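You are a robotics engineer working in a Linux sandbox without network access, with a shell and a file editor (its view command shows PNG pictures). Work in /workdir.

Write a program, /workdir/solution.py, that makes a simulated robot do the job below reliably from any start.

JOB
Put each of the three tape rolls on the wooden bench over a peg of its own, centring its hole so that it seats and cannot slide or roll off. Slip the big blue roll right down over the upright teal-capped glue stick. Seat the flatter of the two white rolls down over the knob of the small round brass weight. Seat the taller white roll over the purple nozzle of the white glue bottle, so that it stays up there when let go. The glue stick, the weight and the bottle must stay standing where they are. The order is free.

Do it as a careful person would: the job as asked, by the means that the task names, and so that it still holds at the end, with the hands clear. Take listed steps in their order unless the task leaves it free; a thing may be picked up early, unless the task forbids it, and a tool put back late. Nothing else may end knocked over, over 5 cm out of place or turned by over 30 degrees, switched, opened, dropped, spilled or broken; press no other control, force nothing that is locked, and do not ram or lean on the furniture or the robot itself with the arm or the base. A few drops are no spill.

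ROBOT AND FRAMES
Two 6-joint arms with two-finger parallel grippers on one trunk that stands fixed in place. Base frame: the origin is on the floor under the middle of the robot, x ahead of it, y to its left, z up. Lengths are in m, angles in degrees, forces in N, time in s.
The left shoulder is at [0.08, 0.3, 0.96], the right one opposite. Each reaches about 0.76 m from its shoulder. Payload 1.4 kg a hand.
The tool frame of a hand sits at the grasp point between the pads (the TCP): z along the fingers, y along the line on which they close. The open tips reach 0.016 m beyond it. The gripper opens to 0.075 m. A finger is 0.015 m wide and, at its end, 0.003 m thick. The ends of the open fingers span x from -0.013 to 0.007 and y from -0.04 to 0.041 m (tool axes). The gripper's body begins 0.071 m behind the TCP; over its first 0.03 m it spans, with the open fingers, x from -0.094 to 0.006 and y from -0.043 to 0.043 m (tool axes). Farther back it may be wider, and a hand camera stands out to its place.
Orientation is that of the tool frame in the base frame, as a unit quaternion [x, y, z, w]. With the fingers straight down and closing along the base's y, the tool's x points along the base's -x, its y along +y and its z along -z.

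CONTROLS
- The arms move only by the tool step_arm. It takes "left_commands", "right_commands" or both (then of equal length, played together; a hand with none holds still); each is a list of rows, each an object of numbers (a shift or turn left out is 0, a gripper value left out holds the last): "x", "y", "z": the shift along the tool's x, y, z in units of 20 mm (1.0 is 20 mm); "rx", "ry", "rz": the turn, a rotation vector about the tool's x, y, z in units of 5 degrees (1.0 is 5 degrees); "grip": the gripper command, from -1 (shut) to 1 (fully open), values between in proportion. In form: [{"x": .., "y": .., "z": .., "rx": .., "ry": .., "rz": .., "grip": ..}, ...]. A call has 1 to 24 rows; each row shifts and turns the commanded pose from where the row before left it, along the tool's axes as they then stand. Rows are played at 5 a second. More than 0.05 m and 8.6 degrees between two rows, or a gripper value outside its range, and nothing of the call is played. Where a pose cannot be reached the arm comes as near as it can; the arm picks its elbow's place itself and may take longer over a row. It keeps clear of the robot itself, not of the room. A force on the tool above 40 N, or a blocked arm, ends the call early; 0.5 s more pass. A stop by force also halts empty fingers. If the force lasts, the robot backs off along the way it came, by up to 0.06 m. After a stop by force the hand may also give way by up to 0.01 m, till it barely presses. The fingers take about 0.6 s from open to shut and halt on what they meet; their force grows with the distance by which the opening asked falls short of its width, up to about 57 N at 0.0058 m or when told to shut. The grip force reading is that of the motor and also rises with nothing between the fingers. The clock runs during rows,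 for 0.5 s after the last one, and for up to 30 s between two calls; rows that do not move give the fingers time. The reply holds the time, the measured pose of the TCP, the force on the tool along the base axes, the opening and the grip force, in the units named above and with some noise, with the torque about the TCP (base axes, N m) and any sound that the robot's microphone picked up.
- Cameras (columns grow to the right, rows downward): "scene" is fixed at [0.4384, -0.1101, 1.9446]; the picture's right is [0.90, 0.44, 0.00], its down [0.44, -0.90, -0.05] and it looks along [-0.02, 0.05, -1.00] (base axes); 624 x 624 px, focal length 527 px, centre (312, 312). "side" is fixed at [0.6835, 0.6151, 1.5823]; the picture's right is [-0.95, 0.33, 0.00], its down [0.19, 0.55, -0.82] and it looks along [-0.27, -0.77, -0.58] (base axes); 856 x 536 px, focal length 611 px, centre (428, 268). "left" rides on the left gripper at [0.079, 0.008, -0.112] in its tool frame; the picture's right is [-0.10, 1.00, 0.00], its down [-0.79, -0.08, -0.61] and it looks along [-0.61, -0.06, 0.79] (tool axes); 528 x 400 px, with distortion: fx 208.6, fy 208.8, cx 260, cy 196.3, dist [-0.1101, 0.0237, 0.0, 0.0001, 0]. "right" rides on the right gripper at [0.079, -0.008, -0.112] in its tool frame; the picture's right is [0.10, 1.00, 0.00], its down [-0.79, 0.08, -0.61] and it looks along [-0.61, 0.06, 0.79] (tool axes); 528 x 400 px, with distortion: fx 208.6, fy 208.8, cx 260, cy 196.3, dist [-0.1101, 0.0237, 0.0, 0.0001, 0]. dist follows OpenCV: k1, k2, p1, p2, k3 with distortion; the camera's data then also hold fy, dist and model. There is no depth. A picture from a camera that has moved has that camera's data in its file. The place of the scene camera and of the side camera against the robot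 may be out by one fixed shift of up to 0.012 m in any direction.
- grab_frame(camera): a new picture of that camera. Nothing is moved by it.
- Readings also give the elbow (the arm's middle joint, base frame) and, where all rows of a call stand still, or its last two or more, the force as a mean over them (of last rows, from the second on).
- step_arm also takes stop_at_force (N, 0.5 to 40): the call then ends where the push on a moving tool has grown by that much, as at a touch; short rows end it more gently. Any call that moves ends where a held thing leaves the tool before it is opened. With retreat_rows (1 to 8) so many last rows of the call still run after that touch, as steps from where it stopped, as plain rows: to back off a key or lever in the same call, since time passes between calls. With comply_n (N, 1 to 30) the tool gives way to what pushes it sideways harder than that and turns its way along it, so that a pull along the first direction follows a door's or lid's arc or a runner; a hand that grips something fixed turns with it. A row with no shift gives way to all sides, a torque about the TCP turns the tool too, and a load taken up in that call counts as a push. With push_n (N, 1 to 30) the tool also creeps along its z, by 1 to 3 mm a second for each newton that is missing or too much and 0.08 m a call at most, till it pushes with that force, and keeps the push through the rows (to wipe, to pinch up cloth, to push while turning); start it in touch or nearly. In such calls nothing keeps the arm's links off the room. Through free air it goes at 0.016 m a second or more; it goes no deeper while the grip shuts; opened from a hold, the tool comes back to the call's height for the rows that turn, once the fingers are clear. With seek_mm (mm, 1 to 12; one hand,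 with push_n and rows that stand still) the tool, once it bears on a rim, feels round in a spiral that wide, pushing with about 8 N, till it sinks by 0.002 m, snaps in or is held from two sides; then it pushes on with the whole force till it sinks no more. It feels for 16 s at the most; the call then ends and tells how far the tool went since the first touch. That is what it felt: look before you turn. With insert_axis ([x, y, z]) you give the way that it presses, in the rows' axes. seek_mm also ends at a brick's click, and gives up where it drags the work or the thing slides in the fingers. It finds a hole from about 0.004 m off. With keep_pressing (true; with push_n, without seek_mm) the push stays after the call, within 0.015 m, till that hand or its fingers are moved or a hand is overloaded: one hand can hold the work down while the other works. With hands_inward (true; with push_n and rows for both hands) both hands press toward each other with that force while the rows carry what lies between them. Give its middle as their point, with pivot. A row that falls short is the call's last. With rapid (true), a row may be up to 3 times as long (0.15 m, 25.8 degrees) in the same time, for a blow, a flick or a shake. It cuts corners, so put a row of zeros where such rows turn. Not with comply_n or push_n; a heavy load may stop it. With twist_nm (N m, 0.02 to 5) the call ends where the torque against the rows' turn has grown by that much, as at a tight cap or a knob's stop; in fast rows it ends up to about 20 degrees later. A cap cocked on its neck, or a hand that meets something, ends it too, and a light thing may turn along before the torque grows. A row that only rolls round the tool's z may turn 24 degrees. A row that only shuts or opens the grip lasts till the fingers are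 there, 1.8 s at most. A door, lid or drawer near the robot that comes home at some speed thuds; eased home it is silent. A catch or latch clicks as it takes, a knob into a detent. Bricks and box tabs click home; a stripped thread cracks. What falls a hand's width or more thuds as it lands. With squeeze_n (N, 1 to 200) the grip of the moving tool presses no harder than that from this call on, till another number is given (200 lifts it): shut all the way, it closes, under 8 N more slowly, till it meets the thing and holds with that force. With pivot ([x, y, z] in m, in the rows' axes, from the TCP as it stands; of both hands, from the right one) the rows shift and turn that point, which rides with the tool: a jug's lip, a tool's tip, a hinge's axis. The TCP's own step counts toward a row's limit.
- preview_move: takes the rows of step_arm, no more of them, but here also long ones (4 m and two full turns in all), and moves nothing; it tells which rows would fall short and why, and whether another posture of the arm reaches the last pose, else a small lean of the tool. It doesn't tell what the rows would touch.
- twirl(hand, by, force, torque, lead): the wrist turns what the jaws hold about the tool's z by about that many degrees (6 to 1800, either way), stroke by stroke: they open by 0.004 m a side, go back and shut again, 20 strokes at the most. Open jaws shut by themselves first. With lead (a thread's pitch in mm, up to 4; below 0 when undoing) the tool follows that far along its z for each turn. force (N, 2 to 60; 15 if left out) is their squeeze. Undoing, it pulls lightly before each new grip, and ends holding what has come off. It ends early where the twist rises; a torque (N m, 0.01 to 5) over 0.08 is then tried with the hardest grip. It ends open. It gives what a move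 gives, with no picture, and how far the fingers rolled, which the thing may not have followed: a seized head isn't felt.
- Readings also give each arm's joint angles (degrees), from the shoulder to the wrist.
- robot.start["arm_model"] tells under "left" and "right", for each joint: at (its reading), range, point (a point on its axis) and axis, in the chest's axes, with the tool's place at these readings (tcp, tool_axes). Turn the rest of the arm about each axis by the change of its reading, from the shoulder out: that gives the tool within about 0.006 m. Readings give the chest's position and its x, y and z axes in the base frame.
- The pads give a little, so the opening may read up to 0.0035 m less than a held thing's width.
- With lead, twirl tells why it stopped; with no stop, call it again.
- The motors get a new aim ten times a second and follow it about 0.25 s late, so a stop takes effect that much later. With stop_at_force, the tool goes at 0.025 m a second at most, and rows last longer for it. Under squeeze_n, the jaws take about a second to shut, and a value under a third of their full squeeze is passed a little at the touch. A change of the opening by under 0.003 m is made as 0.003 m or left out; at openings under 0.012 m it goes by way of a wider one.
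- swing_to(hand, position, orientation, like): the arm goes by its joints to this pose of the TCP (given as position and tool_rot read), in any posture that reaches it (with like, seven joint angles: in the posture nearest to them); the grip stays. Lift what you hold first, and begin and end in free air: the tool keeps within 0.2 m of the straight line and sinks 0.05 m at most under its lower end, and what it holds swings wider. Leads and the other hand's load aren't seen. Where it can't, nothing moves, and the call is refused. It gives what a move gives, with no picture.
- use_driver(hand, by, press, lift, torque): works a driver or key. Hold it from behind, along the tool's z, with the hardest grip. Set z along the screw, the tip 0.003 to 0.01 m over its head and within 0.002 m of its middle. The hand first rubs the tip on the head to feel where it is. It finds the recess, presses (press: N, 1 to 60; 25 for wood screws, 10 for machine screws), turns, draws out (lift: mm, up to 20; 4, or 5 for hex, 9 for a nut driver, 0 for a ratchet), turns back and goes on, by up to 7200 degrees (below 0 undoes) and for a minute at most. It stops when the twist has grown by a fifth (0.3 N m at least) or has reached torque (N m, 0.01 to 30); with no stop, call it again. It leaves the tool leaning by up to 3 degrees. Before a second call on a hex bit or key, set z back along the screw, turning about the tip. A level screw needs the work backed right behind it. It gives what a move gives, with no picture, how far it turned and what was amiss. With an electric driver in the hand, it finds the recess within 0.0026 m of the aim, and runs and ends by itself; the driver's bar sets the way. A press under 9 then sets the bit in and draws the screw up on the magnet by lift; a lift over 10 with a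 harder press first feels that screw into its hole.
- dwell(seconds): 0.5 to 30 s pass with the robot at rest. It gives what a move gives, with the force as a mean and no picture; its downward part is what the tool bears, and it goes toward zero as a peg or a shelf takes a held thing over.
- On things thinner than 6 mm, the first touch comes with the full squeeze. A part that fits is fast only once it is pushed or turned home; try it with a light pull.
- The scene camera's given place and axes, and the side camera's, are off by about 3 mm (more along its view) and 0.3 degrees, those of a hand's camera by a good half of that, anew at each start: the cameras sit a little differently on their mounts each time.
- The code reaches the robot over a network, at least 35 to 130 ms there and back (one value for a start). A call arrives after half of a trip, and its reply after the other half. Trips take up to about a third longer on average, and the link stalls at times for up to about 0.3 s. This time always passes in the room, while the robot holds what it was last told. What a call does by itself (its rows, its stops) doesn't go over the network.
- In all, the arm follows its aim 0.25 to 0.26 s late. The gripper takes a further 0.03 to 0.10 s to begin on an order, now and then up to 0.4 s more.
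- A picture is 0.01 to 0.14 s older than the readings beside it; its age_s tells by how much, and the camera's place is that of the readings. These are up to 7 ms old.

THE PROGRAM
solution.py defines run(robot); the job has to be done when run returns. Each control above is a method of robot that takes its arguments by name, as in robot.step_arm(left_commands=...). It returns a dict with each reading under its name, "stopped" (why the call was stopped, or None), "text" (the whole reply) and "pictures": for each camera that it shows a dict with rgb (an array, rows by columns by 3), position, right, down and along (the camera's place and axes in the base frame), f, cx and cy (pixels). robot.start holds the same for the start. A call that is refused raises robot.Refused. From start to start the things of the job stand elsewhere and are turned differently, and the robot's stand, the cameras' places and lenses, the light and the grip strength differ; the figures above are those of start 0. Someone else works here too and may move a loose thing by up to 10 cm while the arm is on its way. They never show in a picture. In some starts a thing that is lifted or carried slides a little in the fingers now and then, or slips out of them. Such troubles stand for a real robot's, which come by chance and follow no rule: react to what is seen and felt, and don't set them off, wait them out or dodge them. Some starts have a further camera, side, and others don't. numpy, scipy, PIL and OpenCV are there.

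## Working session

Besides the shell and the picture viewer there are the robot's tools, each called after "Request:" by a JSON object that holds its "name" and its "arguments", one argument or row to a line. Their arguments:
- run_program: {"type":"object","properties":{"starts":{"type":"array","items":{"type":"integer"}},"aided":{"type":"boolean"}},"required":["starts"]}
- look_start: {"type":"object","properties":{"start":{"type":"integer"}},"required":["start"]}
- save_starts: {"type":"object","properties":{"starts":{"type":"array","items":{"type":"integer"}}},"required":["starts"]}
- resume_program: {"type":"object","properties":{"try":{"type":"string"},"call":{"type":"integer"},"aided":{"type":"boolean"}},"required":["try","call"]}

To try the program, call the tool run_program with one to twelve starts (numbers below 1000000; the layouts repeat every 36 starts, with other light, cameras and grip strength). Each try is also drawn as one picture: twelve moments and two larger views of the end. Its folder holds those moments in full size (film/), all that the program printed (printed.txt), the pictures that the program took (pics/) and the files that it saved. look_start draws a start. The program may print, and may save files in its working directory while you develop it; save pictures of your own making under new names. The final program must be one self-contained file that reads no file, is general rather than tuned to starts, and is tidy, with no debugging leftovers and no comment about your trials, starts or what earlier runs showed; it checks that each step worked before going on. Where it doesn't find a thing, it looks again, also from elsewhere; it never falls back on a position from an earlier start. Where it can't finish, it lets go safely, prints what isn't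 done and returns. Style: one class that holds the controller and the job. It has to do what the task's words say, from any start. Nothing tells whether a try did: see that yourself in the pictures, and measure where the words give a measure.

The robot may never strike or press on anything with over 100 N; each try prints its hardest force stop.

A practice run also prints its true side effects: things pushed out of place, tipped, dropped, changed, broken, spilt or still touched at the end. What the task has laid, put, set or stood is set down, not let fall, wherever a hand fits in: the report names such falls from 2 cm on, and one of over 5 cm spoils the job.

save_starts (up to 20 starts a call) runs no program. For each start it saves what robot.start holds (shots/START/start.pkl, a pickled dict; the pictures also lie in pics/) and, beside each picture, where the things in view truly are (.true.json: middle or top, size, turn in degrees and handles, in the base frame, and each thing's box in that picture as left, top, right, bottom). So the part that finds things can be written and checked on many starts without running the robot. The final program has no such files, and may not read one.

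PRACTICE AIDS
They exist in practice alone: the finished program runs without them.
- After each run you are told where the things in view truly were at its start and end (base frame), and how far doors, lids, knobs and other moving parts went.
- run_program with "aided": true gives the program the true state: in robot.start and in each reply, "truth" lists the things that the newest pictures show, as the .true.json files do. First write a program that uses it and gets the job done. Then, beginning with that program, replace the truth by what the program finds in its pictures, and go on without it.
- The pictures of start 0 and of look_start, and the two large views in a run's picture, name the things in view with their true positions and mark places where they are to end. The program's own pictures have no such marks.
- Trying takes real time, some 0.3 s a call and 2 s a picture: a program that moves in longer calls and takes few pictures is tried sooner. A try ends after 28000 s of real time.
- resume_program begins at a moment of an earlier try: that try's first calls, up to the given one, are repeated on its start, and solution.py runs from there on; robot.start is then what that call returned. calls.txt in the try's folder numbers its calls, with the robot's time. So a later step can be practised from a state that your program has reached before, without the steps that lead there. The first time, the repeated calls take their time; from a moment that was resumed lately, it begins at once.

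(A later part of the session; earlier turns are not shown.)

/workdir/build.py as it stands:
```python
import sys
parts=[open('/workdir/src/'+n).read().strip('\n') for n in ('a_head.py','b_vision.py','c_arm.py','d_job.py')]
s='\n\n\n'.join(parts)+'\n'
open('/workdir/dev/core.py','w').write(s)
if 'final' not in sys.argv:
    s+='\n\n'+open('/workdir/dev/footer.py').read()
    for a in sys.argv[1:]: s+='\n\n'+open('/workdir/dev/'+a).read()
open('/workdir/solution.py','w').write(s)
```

```bash
cd /workdir && cat src/c_arm.py; sed -n 1,420p src/d_job.py
```

```text
# ---------------------------------------------------------------- arms

def link_frames(arm, joints):
    """The frame at the end of each link; the last is the tool's."""
    frames = [pose(SHOULDER[arm])]
    for i, (axis, link) in enumerate(zip(JOINT_AXES, LINKS)):
        frames.append(frames[-1] @ swivel(axis, joints[..., i]) @ pose(link))
    return np.stack(frames[1:])


def solve_joints(arm, tool):
    """The joint angles for a tool pose, elbow up. Out of reach, it stops at its limit."""
    wrist = tool[..., :3, 3] - tool[..., :3, :3] @ LINKS[5] - SHOULDER[arm]
    yaw = np.arctan2(wrist[..., 1], wrist[..., 0])
    local = turn_about(UP, -yaw) @ tool[..., :3, :3]
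    slope = np.arctan2(local[..., 0, 2], local[..., 2, 2]) % (2 * np.pi)
    offset, upper, fore, last = norm(LINKS[:4])
    out = norm(wrist[..., :2]) - offset - last * np.sin(slope)
    up = wrist[..., 2] - last * np.cos(slope)
    cosine = (out ** 2 + up ** 2 - upper ** 2 - fore ** 2) / (2 * upper * fore)
    elbow = np.arccos(np.clip(cosine, -1, np.cos(JOINT_LIMITS[2, 0])))
    shoulder = np.arctan2(out, up) - np.arctan2(fore * np.sin(elbow), upper + fore * np.cos(elbow))
    return np.stack([yaw, shoulder, elbow, slope - shoulder - elbow,
                     -np.arcsin(np.clip(local[..., 1, 2], -1, 1)),
                     np.arctan2(local[..., 1, 0], local[..., 1, 1])], -1)


def joint_margins(joints):
    return np.minimum(joints - JOINT_LIMITS[:, 0], JOINT_LIMITS[:, 1] - joints)


def overhangs(arm, joints):
    """How far out the tool is from each joint: the joints sag in proportion."""
    ends = link_frames(arm, joints)[..., :2, 3]
    return np.moveaxis(norm(np.roll(ends, 1, axis=0) - ends[-1]), 0, -1)


def hand_parts(opening, mount):
    """The hand as a list of convex parts in the tool frame, each as points with a radius."""
    finger = np.array([(x, opening / 2 + y, z)
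                       for z, far, near, thickness in np.r_[FINGER, (FINGER[1:] + FINGER[:-1]) / 2]
                       for x in np.linspace(far, near, int((near - far) / 0.014) + 2)
                       for y in (0, thickness)])
    body = grid(np.linspace(-94, 6, 8), np.linspace(-43, 43, 7), [-71, -88]) * MM
    rails = grid(np.linspace(-94, -20, 6), np.linspace(-36, 36, 6), [-58, -71]) * MM
    motor = np.linspace((-44, 0, -110), (-44, 0, -170), 4) * MM
    bracket = np.linspace(mount[:3, 3] - 20 * MM * mount[:3, 2], motor[1], 9)
    camera = transform(mount, grid([-16, 0, 16], [-11.5, 11.5], [-27, -12, 3]) * MM)
    return [(finger, 0), (finger * [1, -1, 1], 0), (np.r_[body, rails], 0), (motor, 0.034),
            (bracket, 0.013), (camera, 0)]


def arm_parts(frames, opening, mount):
    """The whole arm as such parts, given the frames of its links."""
    upper = np.linspace(-LINKS[1], 0, 7)
    fore = np.linspace(-LINKS[2] - 0.04 * AHEAD, 0, 7)
    wrist = np.array([(0, 0, -74), (0, 0, -37), (0, 0, 0), (-60, 0, 0), (-55, 0, -50)]) * MM
    links = [(1, upper, 0.045), (2, fore, 0.045), (3, wrist, 0.04)]
    links += [(5, points, radius) for points, radius in hand_parts(opening, mount)]
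    return [(transform(frames[i], points), radius) for i, points, radius in links]


def rim_points(name):
    shape = SHAPES[name]
    return np.r_[circle(shape.radius, 0, 24), circle(shape.radius, shape.height, 24)]


def block_distance(side, top):
    """The signed distance to the nearest of some blocks, from those to their sides and tops."""
    outside = np.sqrt(np.maximum(side, 0) ** 2 + np.maximum(top, 0) ** 2)
    return (outside + np.minimum(np.maximum(side, top), 0)).min(0)


def before_bench(press, points):
    return (press[:3, 3] - points) @ press[:3, 0] - PRESS_TO_BENCH_EDGE


def press_distance(press, points):
    u, v, w = ((points - press[:3, 3]) @ press[:3, :3]).T
    depth, width, height = PRESS.T[..., None]
    return block_distance(np.maximum(np.abs(u) - depth, np.abs(v) - width), w - height)


def thing_distance(thing, points):
    x, y, z = (points - thing.foot).T
    radius, height = thing.shape.columns.T[..., None]
    height = height + radius * norm(thing.axis[:2])
    return block_distance(np.sqrt(x * x + y * y) - radius, z - height)


def clearances(parts, things, press):
    """The gap of each part to the bench, to the press and to each thing: [..., part, obstacle].

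    Wide gaps are only roughly measured.
    """
    obstacles = [partial(press_distance, press)] + [partial(thing_distance, t) for t in things]
    table = []
    for points, radius in parts:
        clouds = points.reshape(-1, *points.shape[-2:])
        spans = norm(clouds[0] - clouds[0, :, None]).max(1)
        gaps = [np.maximum(clouds[..., 2] - BENCH, before_bench(press, clouds)).min(1)]
        for distance in obstacles:
            gap = distance(clouds[:, spans.argmin()]) - spans.min()
            near = gap - radius < 0.03
            gap[near] = distance(clouds[near].reshape(-1, 3)).reshape(-1, len(spans)).min(1)
            gaps.append(gap)
        table.append(np.stack(gaps, -1).reshape(*points.shape[:-2], -1) - radius)
    return np.stack(table, -2)


def crowding(gaps):
    """A cost that grows as parts come near to obstacles."""
    costs = 6 * np.exp(-np.maximum(gaps, 0) / (4 * MM)) - 25 * np.minimum(gaps, 0) / MM
    return costs.sum((-1, -2))


def grasps_of(roll, pitches, pinch):
    """Tool poses in the roll's frame, with the fingers pitched forward from straight down."""
    handling, frames = HANDLING[roll], swivel(LEFT, np.pi - pitches)
    tip = frames[:, 2, :3] @ (LOWER_TIP - PAD)
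    pads = np.outer(handling.tip - tip, UP) + pinch
    return pose(pads) @ frames @ pose(-PAD)


def straight_down():
    return pose(np.outer([0, 0.015, 0.035, 0.06], UP))


def leaning(roll, heights, leans):
    """Poses of a roll at these heights, leant back by these angles."""
    shifts = np.multiply.outer(HANDLING[roll].pivot * np.sin(leans), AHEAD)
    return pose(np.multiply.outer(heights, UP) + shifts, turn_about(LEFT, -leans))


def descent(roll, heights, lowest):
    """The roll's poses at these heights over its seat, if it is to be let go at the lowest.

    Higher up it leans back, which keeps it in reach. A close fit goes on near side first, and
    is nearly level by the time it is let go.
    """
    entering = np.clip(heights / (HANDLING[roll].top - 5 * MM), 0, 1) - lowest / 0.028
    return leaning(roll, heights, LEAN_PER_HEIGHT * heights + ENTRY_LEAN[roll] * entering)


def slanted(roll, radius, leans):
    """Poses of a roll that leans back by these angles and rests on its edge at this radius."""
    return leaning(roll, radius * np.abs(np.sin(leans)), leans)


def cover(view, parts, margin):
    """Marks the pixels that these parts of the robot may take up."""
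    for points, radius in parts:
        depth = (points - view.eye) @ view.axes[:, 2]
        ahead = depth > radius + 0.02
        if ahead.any():
            hull = cv2.convexHull(np.int32(np.rint(project(view, points[ahead]))))
            width = 2 * (radius + margin) * view.focal[0] / depth[ahead].mean()
            cv2.fillConvexPoly(view.covered, hull, 1)
            cv2.polylines(view.covered, [hull], True, 1, int(width) + 1)
# ---------------------------------------------------------------- the job

class Job:
    """Sees, plans and moves. A step that doesn't work out raises RuntimeError."""

    def __init__(self, robot):
        self.robot = robot
        pictures = robot.start["pictures"]
        views = {c: make_view(pictures[c]) for c in ("scene", "side", *ARMS) if c in pictures}
        self.mounts = {camera: pose(view.eye, view.axes) for camera, view in views.items()}
        self.room = room_axes(views["scene"])
        self.wood = {}
        self.press = pose(10 * LEFT)
        self.hands = {}
        for arm in ARMS:
            tool = self.read_pose(robot.start, arm)
            self.mounts[arm] = np.linalg.inv(tool) @ self.mounts[arm]
            self.hands[arm] = Record(command=tool, joints=solve_joints(arm, tool),
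                                     opening=robot.start[f"{arm}_gripper_width"],
                                     bias=np.zeros(6), slack=JOINT_SLACK.copy(), way=np.zeros(6))
        unknowns = {(camera, kind): doubt for camera in views for kind, doubt
                    in (ARM_ERRORS if camera in ARMS else CAMERA_ERRORS).items()}
        unknowns.update({name: np.ones(3) for name in THINGS})
        ends = np.cumsum([len(doubt) for doubt in unknowns.values()])
        self.index = {key: slice(end - len(unknowns[key]), end) for key, end in zip(unknowns, ends)}
        self.state = np.zeros(ends[-1])
        self.covariance = np.diag(np.concatenate(list(unknowns.values())) ** 2)
        self.axes = {}
        self.whites_told_apart = 0.0
        self.handled = set()
        self.unsettled = set()
        self.seated = set()
        self.load = None

    # ------------------------------------------------------------ estimates

    @staticmethod
    def read_pose(reply, arm):
        rotation = Rotation.from_quat(reply[f"{arm}_tool_rot"]).as_matrix()
        return pose(reply[f"{arm}_position"], rotation)

    def arm_errors(self, arm, joints, state):
        """By how much the joint angles and the arm's place truly differ from the readings."""
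        base, drift, offset, wobble, sag = (state[..., self.index[arm, kind]] for kind
                                            in ("base", "drift", "joints", "wobble", "sag"))
        return offset + wobble + sag * overhangs(arm, joints), base + drift

    def frames(self, arm, state):
        joints = self.hands[arm].joints
        angles, shift = self.arm_errors(arm, joints, state)
        return pose(shift) @ link_frames(arm, joints + angles)

    def tool(self, arm):
        return self.frames(arm, self.state)[-1]

    def postures(self, arm, tools):
        """The joint readings at which the tool truly has these poses, and the links' frames."""
        shift = self.arm_errors(arm, np.zeros(6), self.state)[1]
        joints = solve_joints(arm, pose(-shift) @ tools)
        readings = joints - self.arm_errors(arm, joints, self.state)[0]
        return readings, pose(shift) @ link_frames(arm, joints)

    def camera_pose(self, camera, state):
        shift, twist = (state[..., self.index[camera, kind]] for kind in ("shift", "turn"))
        mount = self.mounts[camera] @ pose(shift, turn(twist))
        return self.frames(camera, state)[-1] @ mount if camera in ARMS else mount

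    def thing(self, name):
        return placed(name, self.state[self.index[name]], self.axes[name])

    def things(self, but=None):
        return [self.thing(name) for name in THINGS if name in self.axes and name != but]

    def seat_of(self, name):
        return self.thing(PEG_OF[name]).foot + HANDLING[name].seat * UP

    def carried(self):
        frame = self.tool(self.load.arm) @ np.linalg.inv(self.load.grasp)
        return placed(self.load.name, frame[:3, 3], frame[:3, 2])

    def hold(self, roll):
        """Notes how the carried roll lies in the hand. Only one held by its wall can droop."""
        tool = self.tool(self.load.arm)
        ahead = unit(np.cross(tool[:3, 1], roll.axis))
        up = np.cross(ahead, tool[:3, 1]) if roll.name in WHITES else roll.axis
        frame = pose(roll.foot, np.stack([ahead, np.cross(up, ahead), up], 1))
        self.load.grasp = np.linalg.inv(frame) @ tool

    def take(self, arm, name):
        """Notes that the fingers have closed on this roll."""
        roll = self.thing(name)
        load = self.load = Record(arm=arm, name=name, home=roll.foot)
        self.hold(roll)
        load.grasp[1, 3] = np.sign(load.grasp[1, 3]) * PINCHES[name][0, 1]
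        self.unsettled.discard(name)
        del self.axes[name]

    def loosen(self, key, keep, doubt):
        """Lets the filter forget part of what it knows of one unknown."""
        part = self.index[key]
        self.state[part] *= keep
        self.covariance[part] *= keep
        self.covariance[:, part] *= keep
        self.covariance[part, part] += np.diag(np.square(doubt))

    def relocate(self, thing, doubt):
        self.loosen(thing.name, 0, doubt)
        self.state[self.index[thing.name]] = thing.foot
        self.axes[thing.name] = thing.axis

    def note_pose(self, arm, reading):
        hand = self.hands[arm]
        joints = solve_joints(arm, reading)
        keep = np.exp(-np.sqrt(norm(joints - hand.joints) / (20 * DEG)))
        hand.joints = joints
        for kind in ("wobble", "drift"):
            self.loosen((arm, kind), keep, np.sqrt(1 - keep ** 2) * np.array(ARM_ERRORS[kind]))

    def expect(self, measure):
        """The expected value of a function of the state, its slope and its covariance."""
        value = measure(self.state)
        slope = (measure(self.state + 1e-6 * np.eye(len(self.state))) - value).T / 1e-6
        return value, slope, slope @ self.covariance @ slope.T

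    def fuse(self, view, measure, seen, noise):
        """Takes a measurement from a view into the filter, unless it is far from the expected."""
        prior = self.state
        for _ in range(2):
            value, slope, spread = self.expect(measure)
            surprise = seen - value + slope @ (self.state - prior)
            inverse = np.linalg.inv(spread + noise)
            if surprise @ inverse @ surprise > 25:
                self.state = prior
                return False
            gain = self.covariance @ slope.T @ inverse
            self.state = prior + gain @ surprise
        self.covariance = self.covariance - gain @ (spread + noise) @ gain.T
        self.aim(view)
        return True

    def aim(self, view):
        frame = self.camera_pose(view.camera, self.state)
        view.eye, view.axes = frame[:3, 3], frame[:3, :3]

    def sighting(self, camera, name):
        """Where a thing lies in a camera's axes, as a function of the state."""
        def measure(state):
            frame = np.linalg.inv(self.camera_pose(camera, state))
            return transform(frame, state[..., None, self.index[name]])[..., 0, :]
        return measure

    def register(self, view, thing):
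        """Takes a fitted thing into the filter. A good fit may show that it has been nudged."""
        measurement = (self.sighting(view.camera, thing.name),
                       *in_camera(view, thing.foot, thing.covariance))
        taken = self.fuse(view, *measurement)
        if not taken and thing.support > 0.74:
            self.loosen(thing.name, 1, [4 * MM, 4 * MM, 4 * MM * (thing.name in self.unsettled)])
            taken = self.fuse(view, *measurement)
        if taken and view.camera in ARMS:
            self.axes[thing.name] = thing.axis
        return taken

    # ------------------------------------------------------------ looking

    def take_view(self, camera):
        view = make_view(self.robot.grab_frame(camera=camera)["pictures"][camera])
        view.camera = camera
        if camera in ARMS:
            reading = link_frames(camera, self.hands[camera].joints)[-1]
            self.mounts[camera] = np.linalg.inv(reading) @ pose(view.eye, view.axes)
        self.aim(view)
        for arm, hand in self.hands.items():
            if arm == camera:
                parts = hand_parts(hand.opening + 3 * MM, self.mounts[arm])[:-2]
                cover(view, [(transform(self.tool(arm), p), radius) for p, radius in parts], 0)
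            else:
                frames = self.frames(arm, self.state)
                cover(view, arm_parts(frames, hand.opening, self.mounts[arm]), 6 * MM)
        if view.eye[2] < BENCH:
            front = grid([-PRESS_TO_BENCH_EDGE], np.linspace(-0.5, 0.7, 60), [-0.1, 0])
            cover(view, [(transform(self.press, front), 0)], 2 * MM)
        if camera in ARMS:
            self.level(view)
        wood = wood_colour(view, self.screens(None))
        self.wood[camera] = self.wood.get(camera) if wood is None else wood
        analyse(view, self.wood[camera])
        if camera in ARMS and not self.load:
            self.gauge_fingers(view)
        return view

    def level(self, view):
        """Corrects a hand camera's direction by the straight edges of the room."""
        axes = view.axes

        def measure(state):
            return turn_of(self.camera_pose(view.camera, state)[..., :3, :3] @ axes.T)

        result = square_to_room(view, self.room, np.sqrt(np.trace(self.expect(measure)[2])))
        if result:
            self.fuse(view, measure, *result)

    def gauge_fingers(self, view):
        """Corrects a hand camera's place on its mount by where it sees the empty fingers."""
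        arm = view.camera

        def measure(state):
            tool = np.linalg.inv(self.camera_pose(arm, state)) @ self.frames(arm, state)[-1]
            return tool[..., :3, 3]

        result = find_fingers(view, self.tool(arm), self.hands[arm].opening)
        if result:
            self.fuse(view, measure, *in_camera(view, *result))

    def screens(self, name):
        """The things that may hide this one."""
        return self.things(but=name) + ([self.carried()] if self.load else [])

    def fit_at(self, view, name, model):
        """Fits a model where the named thing is expected."""
        spread = view.axes @ self.expect(self.sighting(view.camera, name))[2] @ view.axes.T
        guess = placed(model, self.thing(name).foot, self.axes[name])
        return fit(view, guess, spread + np.diag([1.5 * MM, 1.5 * MM, 0.3 * MM]) ** 2,
                   self.screens(name), 3 * DEG if name in self.unsettled else 1e-4)

    def tell_whites_apart(self, view):
        """Tries both shapes on each white roll, and swaps the names if the other fits better."""
        astir = self.unsettled | self.seated | ({self.load.name} if self.load else set())
        if self.whites_told_apart > SURE or WHITES & astir:
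            return
        for name in (name for name in TWIN if name in self.axes):
            fits = [self.fit_at(view, name, model) for model in (name, TWIN[name])]
            if all(fits) and any(f.found for f in fits):
                ray = view.eye - fits[0].foot
                difference = 0.012 * norm(ray[:2]) * view.focal[0] / norm(ray) ** 2
                lead = fits[0].support - fits[1].support
                self.whites_told_apart += lead * min(difference / 8, 1)
        if self.whites_told_apart < 0:
            self.whites_told_apart *= -1
            self.index, self.axes = ({TWIN.get(key, key): value for key, value in table.items()}
                                     for table in (self.index, self.axes))

    def seek(self, view, name):
        """Looks for a thing all over the bench, and moves its estimate there if it shows."""
        shape, others = SHAPES[name], self.screens(name)
        alike = [t for t in others if t.shape.colour == shape.colour]
        pegs = [t for t in others if t.name not in PEG_OF]
        spread = np.diag([4 * MM, 4 * MM, MM]) ** 2

        def vacant(thing):
            u, v, _ = transform(np.linalg.inv(self.press), thing.foot[None])[0]
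            top = thing.foot + 0.9 * shape.height * thing.axis
            rays = [unit(t.foot + t.shape.height * t.axis - view.eye) for t in alike]
            return ((u < -PRESS[1, 0] or abs(v) > PRESS[0, 1] + 0.1 * (name == "weight"))
                    and all(norm(np.cross(ray, top - view.eye)) > 0.02 for ray in rays))

        def merit(f):
            if not (f and f.found and f.match > (0.3 if f.support > 0.85 else 0.5)
                    and f.share > 0.45 and vacant(f)):
                return 0
            wall = f.foot + circle(0.7 * shape.radius, shape.height / 2, 24) @ tilt_to(f.axis).T
            clash = any(thing_distance(peg, wall).min() < -8 * MM for peg in pegs)
            return 0 if clash else f.support + 0.3 * (f.match - 1) - 0.1 * tilt_of(f.axis)

        def best(fits):
            return max(fits, key=merit, default=None)

        seats = [placed(name, peg.foot + HANDLING[name].seat * UP)
                 for peg in pegs if peg.name == PEG_OF.get(name)]
        guesses = [guess for guess in search(view, name) if vacant(guess)]
        models = TWIN if name in WHITES and self.whites_told_apart < SURE else [name]
        level = best(fit(view, placed(model, guess.foot), spread, others)
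                     for model, guess in product(models, seats + guesses))
        if name in self.handled and merit(level) < 0.75:
            trials = [placed(name, seat.foot + 0.018 * UP, axis)
                      for seat in seats for axis in (UP, *cone(9 * DEG, 8))]
            trials += [trial for guess in guesses[:2] for trial in poses_askew(view, guess)]
            askew = best(fits_askew(view, trials, others))
            if merit(askew) > merit(level) + 0.15:
                self.relocate(askew, [0.05, 0.05, 8 * MM])
                self.unsettled.add(name)
                return self.register(view, askew)
        if merit(level):
            floor = min([BENCH] + [s.foot[2] for s in seats], key=lambda z: abs(z - level.foot[2]))
            self.relocate(placed(name, [*level.foot[:2], floor]), [0.05, 0.05, 0.3 * MM])
            self.unsettled.discard(name)
            level.name = name
            return self.register(view, level)
        return False

    def watch_load(self, view):
        """Checks whether the roll has slid in the fingers. False if it isn't seen there.

        A white roll is too small to tell its distance, and is taken to slide only along its axis.
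        """
        expected, tool = self.carried(), self.tool(self.load.arm)
        pad, tip = transform(tool, np.array([PAD, LOWER_TIP]))
        axes = tool[:3, :3] @ self.load.grasp[:3, :3].T
        doubt = np.array([0.02, 0.25, 2] if expected.name in WHITES else [2, 0.5, 2]) * MM
        sliding = axes * doubt ** 2 @ axes.T

        def change(f):
            return max(norm(f.foot - expected.foot) / (2 * MM),
                       norm(f.axis - expected.axis) / (4 * DEG))

        def merit(f):
            return f.support - min(0.04 * change(f), 0.13)

        def gripped(f):
            return f and (tip - f.foot) @ f.axis < f.shape.height

        def ranked(guesses, scale):
            fits = (fit(view, g, scale * sliding, self.things(), 6 * DEG, 0) for g in guesses)
            return sorted(filter(gripped, fits), key=merit, reverse=True)

        def slid(tilt, drop):
            twist = turn_about(tool[:3, 1], tilt * DEG)
            foot = pad + twist @ (expected.foot - drop * MM * expected.axis - pad)
            return placed(expected.name, foot, twist @ expected.axis)

        fits = ranked([expected], 0.1) + ranked([expected], 1)
        if max(map(merit, fits), default=0) < 0.72:
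            trials = [slid(*slide) for slide in product(range(-30, 31, 10), (0, 7, 14))]
            for keep in (5, 3, 1):
                trials = ranked(trials, 1)[:keep]
                fits += trials
        roll = max(fits, key=merit, default=None)
        if not roll or merit(roll) < 0.5:
            return False
        if change(roll) > 1:
            before = self.load.grasp
            self.hold(roll)
            if roll.name in WHITES:
                self.load.grasp[:2, 3] += transform(before - self.load.grasp, PAD[None])[0, :2]
        return True

    def look(self, camera, wanted=()):
        """Updates the estimates from a new picture. Tells which things are seen and which hidden.

        Things that aren't where they are expected are searched for; with a hand's camera, only
        the wanted ones are. From overhead it doesn't show whether a roll is right down on its peg.
        """
        view = self.take_view(camera)
        if camera == "scene":
            middle = find_press(view, self.room)
            self.press = self.press if middle is None else pose(middle, self.room)
        self.tell_whites_apart(view)
        seen, hidden = set(), {self.load.name} if self.load else set()
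        for thing in sorted(self.things(), key=lambda t: norm(t.foot - view.eye)):
            result = self.fit_at(view, thing.name, thing.name)
            if result and result.found and self.register(view, result):
                seen.add(thing.name)
            elif not result or result.share < 0.6:
                hidden.add(thing.name)
        hidden |= {PEG_OF[roll] for roll in WHITES & seen if self.on_peg(roll)}
        missing = [name for name in THINGS
                   if name not in seen | hidden and (name in wanted or camera not in ARMS)]
        if WHITES <= set(missing):
            self.whites_told_apart = 0.0
        seen |= {name for name in missing if self.seek(view, name)}
        if self.load and self.load.arm == camera and self.watch_load(view):
            seen.add(self.load.name)
        on_pegs = set(filter(self.on_peg, PEG_OF))
        if camera == "scene":
            seen -= on_pegs - self.seated
        self.seated = on_pegs & (self.seated | seen)
        return Record(seen=seen, hidden=hidden)

    def on_peg(self, name):
        if not {name, PEG_OF[name]} <= set(self.axes):
            return False
        off = self.thing(name).foot - self.seat_of(name)
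        return norm(off[:2]) < HANDLING[name].play + 8 * MM and abs(off[2]) < 7 * MM

    def look_round(self, wanted):
        """Goes through the cameras until these things have been seen. Gives those that weren't."""
        wanted = set(wanted)
        for camera in self.mounts:
            if wanted:
                seen = self.look(camera, () if self.load else wanted).seen
                wanted -= seen | {PEG_OF[roll] for roll in WHITES & seen & self.seated}
        return wanted

    def survey(self):
        """Makes sure of all things, if need be from over the bench. Gives those not found."""
        def unfinished(names):
            return set(names) - self.seated - {PEG_OF[roll] for roll in self.seated}

        lost = unfinished(self.look_round(THINGS))
        for arm in reversed(ARMS):
            for bearing, pitch in ((0, 45), (35, 45), (60, 45), (20, 70), (-20, 55)):
                lookout = self.lookout(arm, bearing * DEG, 0.33, 0.27, pitch * DEG)
                if lost and self.attempt(self.travel, arm, lookout):
                    lost = unfinished(lost - self.look(arm, lost).seen)
            self.attempt(self.park, arm)
        return lost

    # ------------------------------------------------------------ moving

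    def send(self, arm, rows, command, **options):
        """Plays rows that end at this commanded pose, and takes in the readings."""
        hand = self.hands[arm]
        reply = self.robot.step_arm(**{f"{arm}_commands": rows}, **options)
        reading = self.read_pose(reply, arm)
        self.note_pose(arm, reading)
        hand.command = reading if reply["stopped"] else command
        hand.opening = reply[f"{arm}_gripper_width"]
        load = self.load
        if load and load.arm == arm and hand.opening < HANDLING[load.name].width - 10 * MM:
            self.load = None
            raise RuntimeError(f"the {load.name} has left the fingers")
        if reply["stopped"]:
            raise RuntimeError(f"the {arm} arm was stopped: {reply['stopped']}")

    def set_fingers(self, arm, width):
        rows = [{"grip": float(2 * width / FULL_OPENING - 1)}, {"x": 0.0}]
        self.send(arm, rows, self.hands[arm].command, squeeze_n=SQUEEZE)

    def play(self, arm, goals):
        """Commands these poses one after another."""
```

```bash
cd /workdir && sed -n 420,850p src/d_job.py
```

```text
        """Commands these poses one after another."""
        goals, rows, command = list(goals), [], self.hands[arm].command
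        while goals:
            step = np.linalg.inv(command) @ goals[0]
            shift, twist = step[:3, 3], turn_of(step[:3, :3])
            parts = int(max(norm(shift) / 0.045, norm(twist) / (8 * DEG))) + 1
            shift, twist = (shift / parts).round(4), twist / parts
            command = command @ pose(shift, turn(twist))
            values = np.r_[shift / 0.02, twist / (5 * DEG)].tolist()
            rows.append(dict(zip(("x", "y", "z", "rx", "ry", "rz"), values)))
            if parts == 1:
                goals.pop(0)
            if len(rows) == 24 or not goals:
                self.send(arm, rows, command)
                rows = []

    def follow(self, arm, tools, free=True):
        """Takes the tool through these poses. Each joint is led by the lag that friction causes.

        The lead is taken back at the end, so that the arm doesn't creep on. The lag is learnt
        from the moves that end in free air.
        """
        hand = self.hands[arm]
        before = previous = hand.joints
        aims, way = [solve_joints(arm, hand.command)], np.zeros(6)
        for joints in self.postures(arm, tools)[0]:
            moving = (np.abs(joints - previous) > LEAST_STEP) | (np.sign(joints - previous) == way)
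            way = np.where(moving, np.sign(joints - previous), way)
            previous = np.where(moving, joints, previous)
            aims.append(np.where(moving, joints + hand.bias + way * hand.slack, aims[-1]))
        aims = np.array([*aims[1:], aims[-1], aims[-1], aims[-1] - way * hand.slack])
        self.play(arm, link_frames(arm, aims.clip(*JOINT_LIMITS.T))[-1])
        lag = solve_joints(arm, hand.command) - hand.joints
        miss = 0.7 * free * np.abs(way) * (lag - hand.bias)
        turned_back = (way == -hand.way) & (norm(hand.joints - before) < 8 * DEG)
        hand.slack = np.clip(hand.slack + way * miss / 2 * turned_back, 0.1 * DEG, 2 * DEG)
        hand.bias = np.clip(hand.bias + np.where(turned_back, miss / 2, miss), -4 * DEG, 4 * DEG)
        hand.way = np.where(way * free != 0, way, hand.way)

    def move(self, arm, goal, free=True):
        """Goes straight to a pose, more slowly where the joints have far to turn for it."""
        swing = np.abs(self.postures(arm, goal)[0] - self.hands[arm].joints)[:4].max()
        self.follow(arm, straight_path(self.tool(arm), goal, 0.012, swing / (1.2 * DEG)), free)

    def settle(self, arm, goal, tolerance):
        """Moves to a pose, and again while it is missed by more than (ahead, aside, up)."""
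        aside = unit(goal[:3, 1] * [1, 1, 0])
        for _ in range(4):
            self.move(arm, goal)
            miss = np.array([np.cross(aside, UP), aside, UP]) @ (goal - self.tool(arm))[:3, 3]
            if (np.abs(miss) < tolerance).all():
                break

    def lift(self, arm, height):
        """Raises the hand by this much or as far as it goes, leaning it back to stay in reach."""
        tool, lean = self.tool(arm), swivel(LEFT, -LEAN_PER_HEIGHT * height)
        path = straight_path(tool, pose(height * UP) @ tool @ lean, 0.012)
        margins = joint_margins(self.postures(arm, path)[0]).min(-1)
        self.follow(arm, path[:max(np.cumprod(margins >= min(margins[0], 0)).sum(), 1)])

    def gaps(self, arm, tools, opening, things, load=None):
        """The joint readings for these poses, and the clearances of the arm and its load there."""
        readings, frames = self.postures(arm, tools)
        parts = arm_parts(frames, opening, self.mounts[arm])
        if load:
            parts.append((transform(tools @ np.linalg.inv(load.grasp), rim_points(load.name)), 0))
        return readings, clearances(parts, things, self.press)

    def route(self, arm, goal):
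        """The shortest way that keeps clear of everything, by way of two stations.

        A roll is carried low and slowly, and if possible over bare bench, in case it drops.
        """
        load = self.load if self.load and self.load.arm == arm else None
        ends, scene = (self.tool(arm), goal), (self.hands[arm].opening, self.things(), load)
        needed = np.minimum(self.gaps(arm, np.stack(ends), *scene)[1].min(0) - 2 * MM, 0.022)

        def length(a, b):
            return norm((a - b)[:3, 3])

        def cost(a, b):
            path = straight_path(a, b, 0.02)
            readings, gaps = self.gaps(arm, path, *scene)
            risk = self.hazard(path).mean() if load else 0
            return (length(a, b) * (1 + risk) + 40 * np.maximum(needed - gaps.min(0), 0).sum()
                    + 200 * max(1 * DEG - joint_margins(readings).min(), 0))

        def stations(end):
            back = unit((SHOULDER[arm] - end[:3, 3]) * [1, 1, 0])
            shifts = product((0, 0.02, 0.045, 0.085, 0.125, 0.165, 0.2), (0, 0.05, 0.12))
            spots = [pose(up * UP + inward * back) @ end for up, inward in shifts]
            return [(cost(end, spot), spot) for spot in spots]

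        options = [(a + b, one, two) for (a, one), (b, two) in product(*map(stations, ends))]
        least, corners = np.inf, None
        for legs, one, two in sorted(options, key=lambda o: o[0] + length(*o[1:])):
            if legs + length(one, two) < least:
                total = legs + cost(one, two)
                if total < least:
                    least, corners = total, (ends[0], one, two, goal)
        return np.concatenate([straight_path(a, b, 0.018 if load else 0.03)
                               for a, b in zip(corners, corners[1:])])

    def hazard(self, tools):
        """How badly the carried roll would land from these poses: on things or off the bench."""
        feet = (tools @ np.linalg.inv(self.load.grasp))[:, :3, 3]
        gaps = [norm((feet - t.foot)[:, :2]) - t.shape.columns[0, 0] - SHAPES[self.load.name].radius
                for t in self.things()]
        gaps.append(-before_bench(self.press, feet) - 0.03)
        return 2 * np.clip(1 - np.array(gaps) / 0.025, 0, 1).sum(0)

    def travel(self, arm, goal):
        self.follow(arm, self.route(arm, goal))

    @staticmethod
    def lookout(arm, bearing, reach, height, pitch):
        """A pose for looking, with the arm turned by bearing toward the other side."""
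        heading = swivel(UP, bearing if arm == "right" else -bearing)
        return (pose([*SHOULDER[arm][:2], BENCH + height]) @ heading @ pose(reach * AHEAD)
                @ swivel(LEFT, np.pi - pitch))

    def park(self, arm):
        goal = self.lookout(arm, 0, 0.21, 0.2, 30 * DEG)
        if norm((goal - self.tool(arm))[:3, 3]) > 0.03:
            self.travel(arm, goal)

    # ------------------------------------------------------------ planning

    def rate(self, arm, place, stations, grasps, opening, things):
        """Rates coming down to a roll's place by these stations, for each grasp.

        Gives the costs, and the headings at which they are least.
        """
        out, swings = place[:3, 3] - SHOULDER[arm], np.arange(-70, 71, 10) * DEG
        headings = swivel(UP, np.arctan2(out[1], out[0]) + swings)
        tools = (place @ headings)[:, None] @ stations[:, None, None] @ grasps
        margins = joint_margins(self.postures(arm, tools)[0]).min(0)
        reachable = margins.min(-1) > 2 * DEG
        costs = np.full(reachable.shape, np.inf)
        if reachable.any():
            gaps = self.gaps(arm, tools[:, reachable], opening, things)[1].min(0)
            strain = np.exp(-margins[reachable] / (9 * DEG)) @ [6, 6, 18, 6, 6, 6]
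            costs[reachable] = crowding(gaps) + strain
        costs += (swings[:, None] / (45 * DEG)) ** 2
        return costs.min(0), headings[costs.argmin(0)]

    def rate_seat(self, arm, name, grasps, things):
        """As rate, for the place on the peg; the headings come with a shift from the seat.

        To gain room or reach, a wide roll may sit off centre, and a roll that is round its peg
        may be let go a little over its seat.
        """
        handling = HANDLING[name]
        seat, steps = self.seat_of(name), np.array([0, 6, 12, 17, 20, 25, 30]) * MM
        shifts = np.concatenate([circle(r, z, 8 if r else 1) for r, z in product(steps, steps)
                                 if r < 0.7 * handling.play and z < handling.top - 3 * MM])
        rims = (seat + shifts * [1, 1, 0])[:, None] + rim_points(name)
        extra = crowding(clearances([(rims, 0)], things, self.press)[..., 1:])
        extra += (norm(shifts) / (8 * MM)) ** 2 + 2 * shifts[:, 2] / MM
        costs, places, rated = np.full(len(grasps), np.inf), np.zeros_like(grasps), 0
        for i in np.argsort(extra):
            if extra[i] > costs.min() or rated == 9:
                break
            heights = np.linspace(shifts[i, 2], handling.top, 3)
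            stations = descent(name, np.r_[heights, handling.hover, heights[0]], heights[0])
            stations[-1, 0, 3] += handling.play / 5  # some reach has to be left to spare
            cost, headings = self.rate(arm, pose(seat + shifts[i] * [1, 1, 0]), stations, grasps,
                                       handling.release, things)
            better = cost + extra[i] < costs
            costs[better] = cost[better] + extra[i]
            places[better] = pose(shifts[i]) @ headings[better]
            rated += cost.min() < COST_LIMIT
        return costs, places

    def plan(self, name, before):
        """The best arm and grasp for a roll, once the rolls named in before are on their pegs."""
        things = [placed(t.name, self.seat_of(t.name)) if t.name in before else t
                  for t in self.things(but=name)]
        roll = self.thing(name)
        tilt = tilt_to(roll.axis if tilt_of(roll.axis) > 3 * DEG else UP)

        def best_pitch(arm, pinch, pitches):
            grasps = grasps_of(name, pitches, pinch)
            picks, headings = self.rate(arm, pose(roll.foot, tilt), straight_down(), grasps,
                                        HANDLING[name].approach, things)
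            seats = self.rate_seat(arm, name, grasps, things)[0] + (pitches / (45 * DEG)) ** 2
            costs = picks + (seats + ((pitches - pitches[:, None]) / (4 * DEG)) ** 2).min(1)
            i = costs.argmin()
            return Record(name=name, roll=roll, arm=arm, pinch=pinch, pitch=pitches[i],
                          hold=pose(rotation=tilt) @ headings[i] @ grasps[i],
                          cost=costs[i] + shortfall(pinch))

        def shortfall(pinch):
            return 2 * max(-pinch[0], 0) / MM

        plans = []
        for pinch, arm in product(PINCHES[name], ARMS):
            if all(shortfall(pinch) < plan.cost for plan in plans):
                plans.append(best_pitch(arm, pinch, np.arange(12, 80, 3) * DEG))
        if all(plan.cost > COST_LIMIT / 5 for plan in plans):
            plans += [best_pitch(plan.arm, plan.pinch, plan.pitch + np.arange(-3, 4) * DEG)
                      for plan in plans if plan.cost < 3 * COST_LIMIT]
        return min(plans, key=lambda plan: plan.cost)

    def choose(self, names):
        """The plan for the roll to do next, in the order that leaves the most room for all."""
        plan = lru_cache(maxsize=None)(self.plan)
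        orders = [[plan(name, frozenset(order[:i])) for i, name in enumerate(order)]
                  for order in permutations(names)]
        orders = [plans for plans in orders if plans and plans[0].cost < COST_LIMIT]
        totals = [round(sum(min(p.cost, COST_LIMIT) for p in plans), 1) for plans in orders]
        return orders[np.argmin(totals)][0] if orders else None

    def plan_seat(self):
        """Decides where on its peg the carried roll is to be let go, and how it leans there."""
        load = self.load
        leans = (np.arange(-3, 7) if ENTRY_LEAN[load.name] else np.arange(-15, 22, 3)) * DEG
        slants = slanted(load.name, HANDLING[load.name].ledge, leans)
        costs, places = self.rate_seat(load.arm, load.name, slants @ load.grasp, self.things())
        costs += (leans / (4 * DEG)) ** 2
        if costs.min() > COST_LIMIT:
            raise RuntimeError(f"the {PEG_OF[load.name]} can't be reached with this grasp")
        load.place, load.slant = places[costs.argmin()], slants[costs.argmin()]
        load.lowest, load.place[2, 3] = load.place[2, 3], 0
        load.planned_grasp = load.grasp

    # ------------------------------------------------------------ handling the rolls

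    def pick(self, plan):
        arm, name, handling = plan.arm, plan.name, HANDLING[plan.name]

        def over_roll(height):
            return pose(self.thing(name).foot + height * UP) @ plan.hold

        self.handled.add(name)
        self.set_fingers(arm, handling.approach)
        self.travel(arm, over_roll(0.075))
        for height in (0.035, 0.01, 0):
            sight = self.look(arm, [name])
            if self.look_round({name} - sight.seen - sight.hidden):
                raise RuntimeError(f"the {name} is not to be seen")
            roll, planned = self.thing(name), plan.roll
            if (norm(roll.foot - planned.foot) > 0.015 or norm(roll.axis - planned.axis) > 6 * DEG
                    or name in self.seated):
                raise RuntimeError(f"the {name} doesn't lie as it did")
            self.settle(arm, over_roll(height), np.array([2, 2, 1.2]) * MM + height / 2)
        self.set_fingers(arm, 0)
        if abs(self.hands[arm].opening - handling.width) > 6 * MM:
            self.set_fingers(arm, handling.approach)
            raise RuntimeError(f"the fingers missed the {name}")
        self.take(arm, name)
        self.lift(arm, 0.035)
        self.look(arm)

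    def over_seat(self, height, ahead=0.0):
        """The carried roll's planned pose at a height over its seat."""
        load = self.load
        return (pose(self.seat_of(load.name)) @ load.place @ pose(ahead * AHEAD)
                @ descent(load.name, height, load.lowest) @ load.slant)

    def height(self):
        return self.carried().foot[2] - self.over_seat(0)[2, 3]

    def bring(self, frame, free=True):
        """Moves the carried roll straight to a pose."""
        self.move(self.load.arm, frame @ self.load.grasp, free)

    def carry(self, height, ahead):
        """Takes the roll over its peg, with a look at both just before. False if one is amiss."""
        load, peg = self.load, self.thing(PEG_OF[self.load.name])
        self.plan_seat()
        path = self.route(load.arm, self.over_seat(height, ahead) @ load.grasp)
        apart = norm((path @ np.linalg.inv(load.grasp))[:, :2, 3] - peg.foot[:2])
        stop = np.cumprod(apart > SHAPES[load.name].radius + 0.04).sum()
        if stop:
            self.follow(load.arm, path[:stop])
        seen = self.look(load.arm).seen
        if load.name not in seen or self.look_round({peg.name} - seen):
            return False
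        self.plan_seat()
        self.travel(load.arm, self.over_seat(height, ahead) @ load.grasp)
        return True

    def centre(self, ahead):
        """Brings the roll's hole just over the peg, by sight. False if that doesn't work out."""
        load, handling = self.load, HANDLING[self.load.name]
        tolerance = np.array([1.6, 1, 2.5]) * MM + handling.play / 20
        for count in range(8):
            if not {load.name, PEG_OF[load.name]} <= self.look(load.arm).seen:
                return False
            if norm(turn_of(load.grasp[:3, :3].T @ load.planned_grasp[:3, :3])) > 5 * DEG:
                return False
            target = self.over_seat(handling.top + 7 * MM + handling.play / 5, ahead)
            miss = (target[:3, 3] - self.carried().foot) @ load.place[:3, :3]
            if (np.abs(miss) < tolerance * max(count / 3, 1)).all():
                return True
            if miss[2] < -12 * MM:
                self.bring(pose(6 * MM * UP) @ target)
            self.settle(load.arm, target @ load.grasp, tolerance)
        return False

    def thread(self, ahead):
        """Presses the roll lightly down over the top of the peg. False if it stays on top."""
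        load, top = self.load, HANDLING[self.load.name].top
        heights = np.maximum(top - np.array([-3, 0, 3, 6, 8, 9, 10, 10]) * MM, load.lowest)
        shares = (1, 1, 1, 1, 0.7, 0.4, 0.1, -0.15)
        leaning = np.maximum(heights, top - 6 * MM)
        path = [self.over_seat(height, ahead * share) for height, share in zip(leaning, shares)]
        self.follow(load.arm, pose(np.outer(heights - leaning, UP)) @ path @ load.grasp, free=False)
        return self.height() < top - 2 * MM

    def lower(self):
        """Slides the threaded roll down its peg. False if it comes off again.

        Where it catches, it is eased to and fro; just short of its seat it is drawn back, off
        whatever stands behind the peg.
        """
        load, close_fit = self.load, bool(ENTRY_LEAN[self.load.name])
        if close_fit:
            load.place[:2, 3] += (self.carried().foot - self.over_seat(self.height())[:3, 3])[:2]
        easings = cycle(np.array([(-1.5, 0, 0), (0.5, 1.2, 0), (0, -2.4, 0), (1, 1.2, 0)]) * MM)
        near, last_steps = (6 * MM, 4) if close_fit else (11 * MM, 1)
        before, free = np.inf, not close_fit
        for _ in range(12):
            left = self.height() - load.lowest
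            if left < 2 * MM + load.lowest / 5 or not last_steps:
                break
            last_steps -= left < near
            if before - left < 2.5 * MM:
                easing = -3 * MM * AHEAD if close_fit and left < near else next(easings)
                load.place, free = load.place @ pose(easing), False
                self.bring(self.over_seat(self.height() + 1.5 * MM), free)
            before, rest = left, max(left - 0.04, 0.4 * left - 3 * MM, -MM)
            self.bring(self.over_seat(load.lowest + rest, -MM * close_fit), free and rest > 3 * MM)
        return self.height() < HANDLING[load.name].top - 2 * MM

    def let_go(self, floor, rise=0.0):
        """Opens the fingers over what the roll is to rest on, draws the hand up and looks."""
        arm, roll = self.load.arm, self.carried()
        self.load = None
        doubt = [2 * MM, 2 * MM, 1.5 * MM + abs(roll.foot[2] - floor) / 2]
        self.relocate(placed(roll.name, [*roll.foot[:2], floor]), doubt)
        self.unsettled.add(roll.name)
        self.set_fingers(arm, HANDLING[roll.name].release)
        self.lift(arm, 0.06)
        self.look(arm, [roll.name])
        if rise > 0.06:
            self.lift(arm, rise - 0.045)

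    def seat(self):
        arm, name, peg = self.load.arm, self.load.name, PEG_OF[self.load.name]
        rise = HANDLING[name].hover
        for ahead in np.array([-5.5, -7, -5.5, -9, -4, -7]) * MM * bool(ENTRY_LEAN[name]):
            if self.look_round([peg]):
                raise RuntimeError(f"the {peg} is not to be seen")
            if (self.carry(rise, ahead) and self.centre(ahead) and self.thread(ahead)
                    and self.lower()):
                self.let_go(BENCH + HANDLING[name].seat, rise)
                return
            self.lift(arm, max(rise - self.height(), 0))
            self.loosen(peg, 1, [MM, MM, 0])
        raise RuntimeError(f"the {name} doesn't go over the {peg}")

    def put_back(self):
        """Sets the carried roll down on a free spot near to where it was taken from."""
        load, leans, steps = self.load, np.arange(-30, 31, 3) * DEG, np.arange(-5, 6) * 0.02
        self.look("scene")
        self.look(load.arm)
        spots = grid(load.home[0] + steps, load.home[1] + steps, [BENCH])
        rims = spots[:, None] + rim_points(load.name)
        gaps = clearances([(rims, 0.01)], self.things(), self.press)
        costs = crowding(gaps[..., 1:]) + 100 * (before_bench(self.press, spots) > -0.05)
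        spot = pose(spots[np.argmin(costs + norm(spots - load.home) / 0.02)])
        slants = slanted(load.name, SHAPES[load.name].radius, leans)
        costs, headings = self.rate(load.arm, spot, straight_down(), slants @ load.grasp,
                                    HANDLING[load.name].release, self.things())
        spot = spot @ (headings @ slants)[np.argmin(costs + (leans / (4 * DEG)) ** 2)]
        self.travel(load.arm, pose(0.04 * UP) @ spot @ load.grasp)
        for height in (0.01, 0.001):
            self.look(load.arm)
            self.bring(pose(height * UP) @ spot)
        self.let_go(BENCH)

    def back_out(self, arm):
        """After a setback, gets the hand clear and empty."""
        for _ in range(3):
            self.attempt(self.lift, arm, 0.04)
            if not self.load or self.attempt(self.put_back):
                return
        if self.load:
            self.attempt(self.let_go, BENCH)

    def attempt(self, step, *arguments):
        """Runs a step and tells whether it worked."""
        try:
            step(*arguments)
        except (RuntimeError, self.robot.Refused) as trouble:
            print(f"Setback: {trouble}.")
            return False
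        return True

    def work(self):
        self.look("scene")
        for arm in ARMS:
            self.attempt(self.lift, arm, 0.12)
            self.attempt(self.park, arm)
        for arm in ARMS:
            self.look(arm)
        tries = dict.fromkeys(PEG_OF, 0)
        while True:
            lost = self.survey()
            plan = self.choose([roll for roll, peg in PEG_OF.items() if tries[roll] < 5
                                and roll not in self.seated and not {roll, peg} & lost])
            if plan is None:
                break
            tries[plan.name] += 1
            if not (self.attempt(self.pick, plan) and self.attempt(self.seat)):
                self.back_out(plan.arm)
            self.attempt(self.park, plan.arm)
        for roll, peg in PEG_OF.items():
            if roll not in self.seated:
                print(f"Not done: the {roll} is not on the {peg}.")


def run(robot):
    Job(robot).work()
```

```bash
cd /workdir && cp -r src src_v6 && python3 build.py && python3 -c "
import ast,sys
src=open('dev/core.py').read()
t=ast.parse(src)
names=[n.id for n in ast.walk(t) if isinstance(n,ast.Name) and isinstance(n.ctx,ast.Load)]+[n.attr for n in ast.walk(t) if isinstance(n,ast.Attribute) and isinstance(n.ctx,ast.Load)]
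s=set(names)
for n in ast.walk(t):
    if isinstance(n,ast.FunctionDef) and n.name not in s: print('unused fn',n.name)
    if isinstance(n,ast.Name) and isinstance(n.ctx,ast.Store) and n.id not in s: print('unused name',n.id,n.lineno)
    if isinstance(n,ast.Attribute) and isinstance(n.ctx,ast.Store) and n.attr not in s: print('unused attr',n.attr,n.lineno)
"; python3 -m pyflakes dev/core.py 2>&1 | head
```

```text
unused fn __init__
unused name _ 261
unused name _ 239
unused name _ 471
unused name _ 556
unused name _ 883
unused name _ 1222
unused name _ 1498
unused name _ 1560
unused name _ 1006
unused name _ 427
python3.13: No module named pyflakes
```

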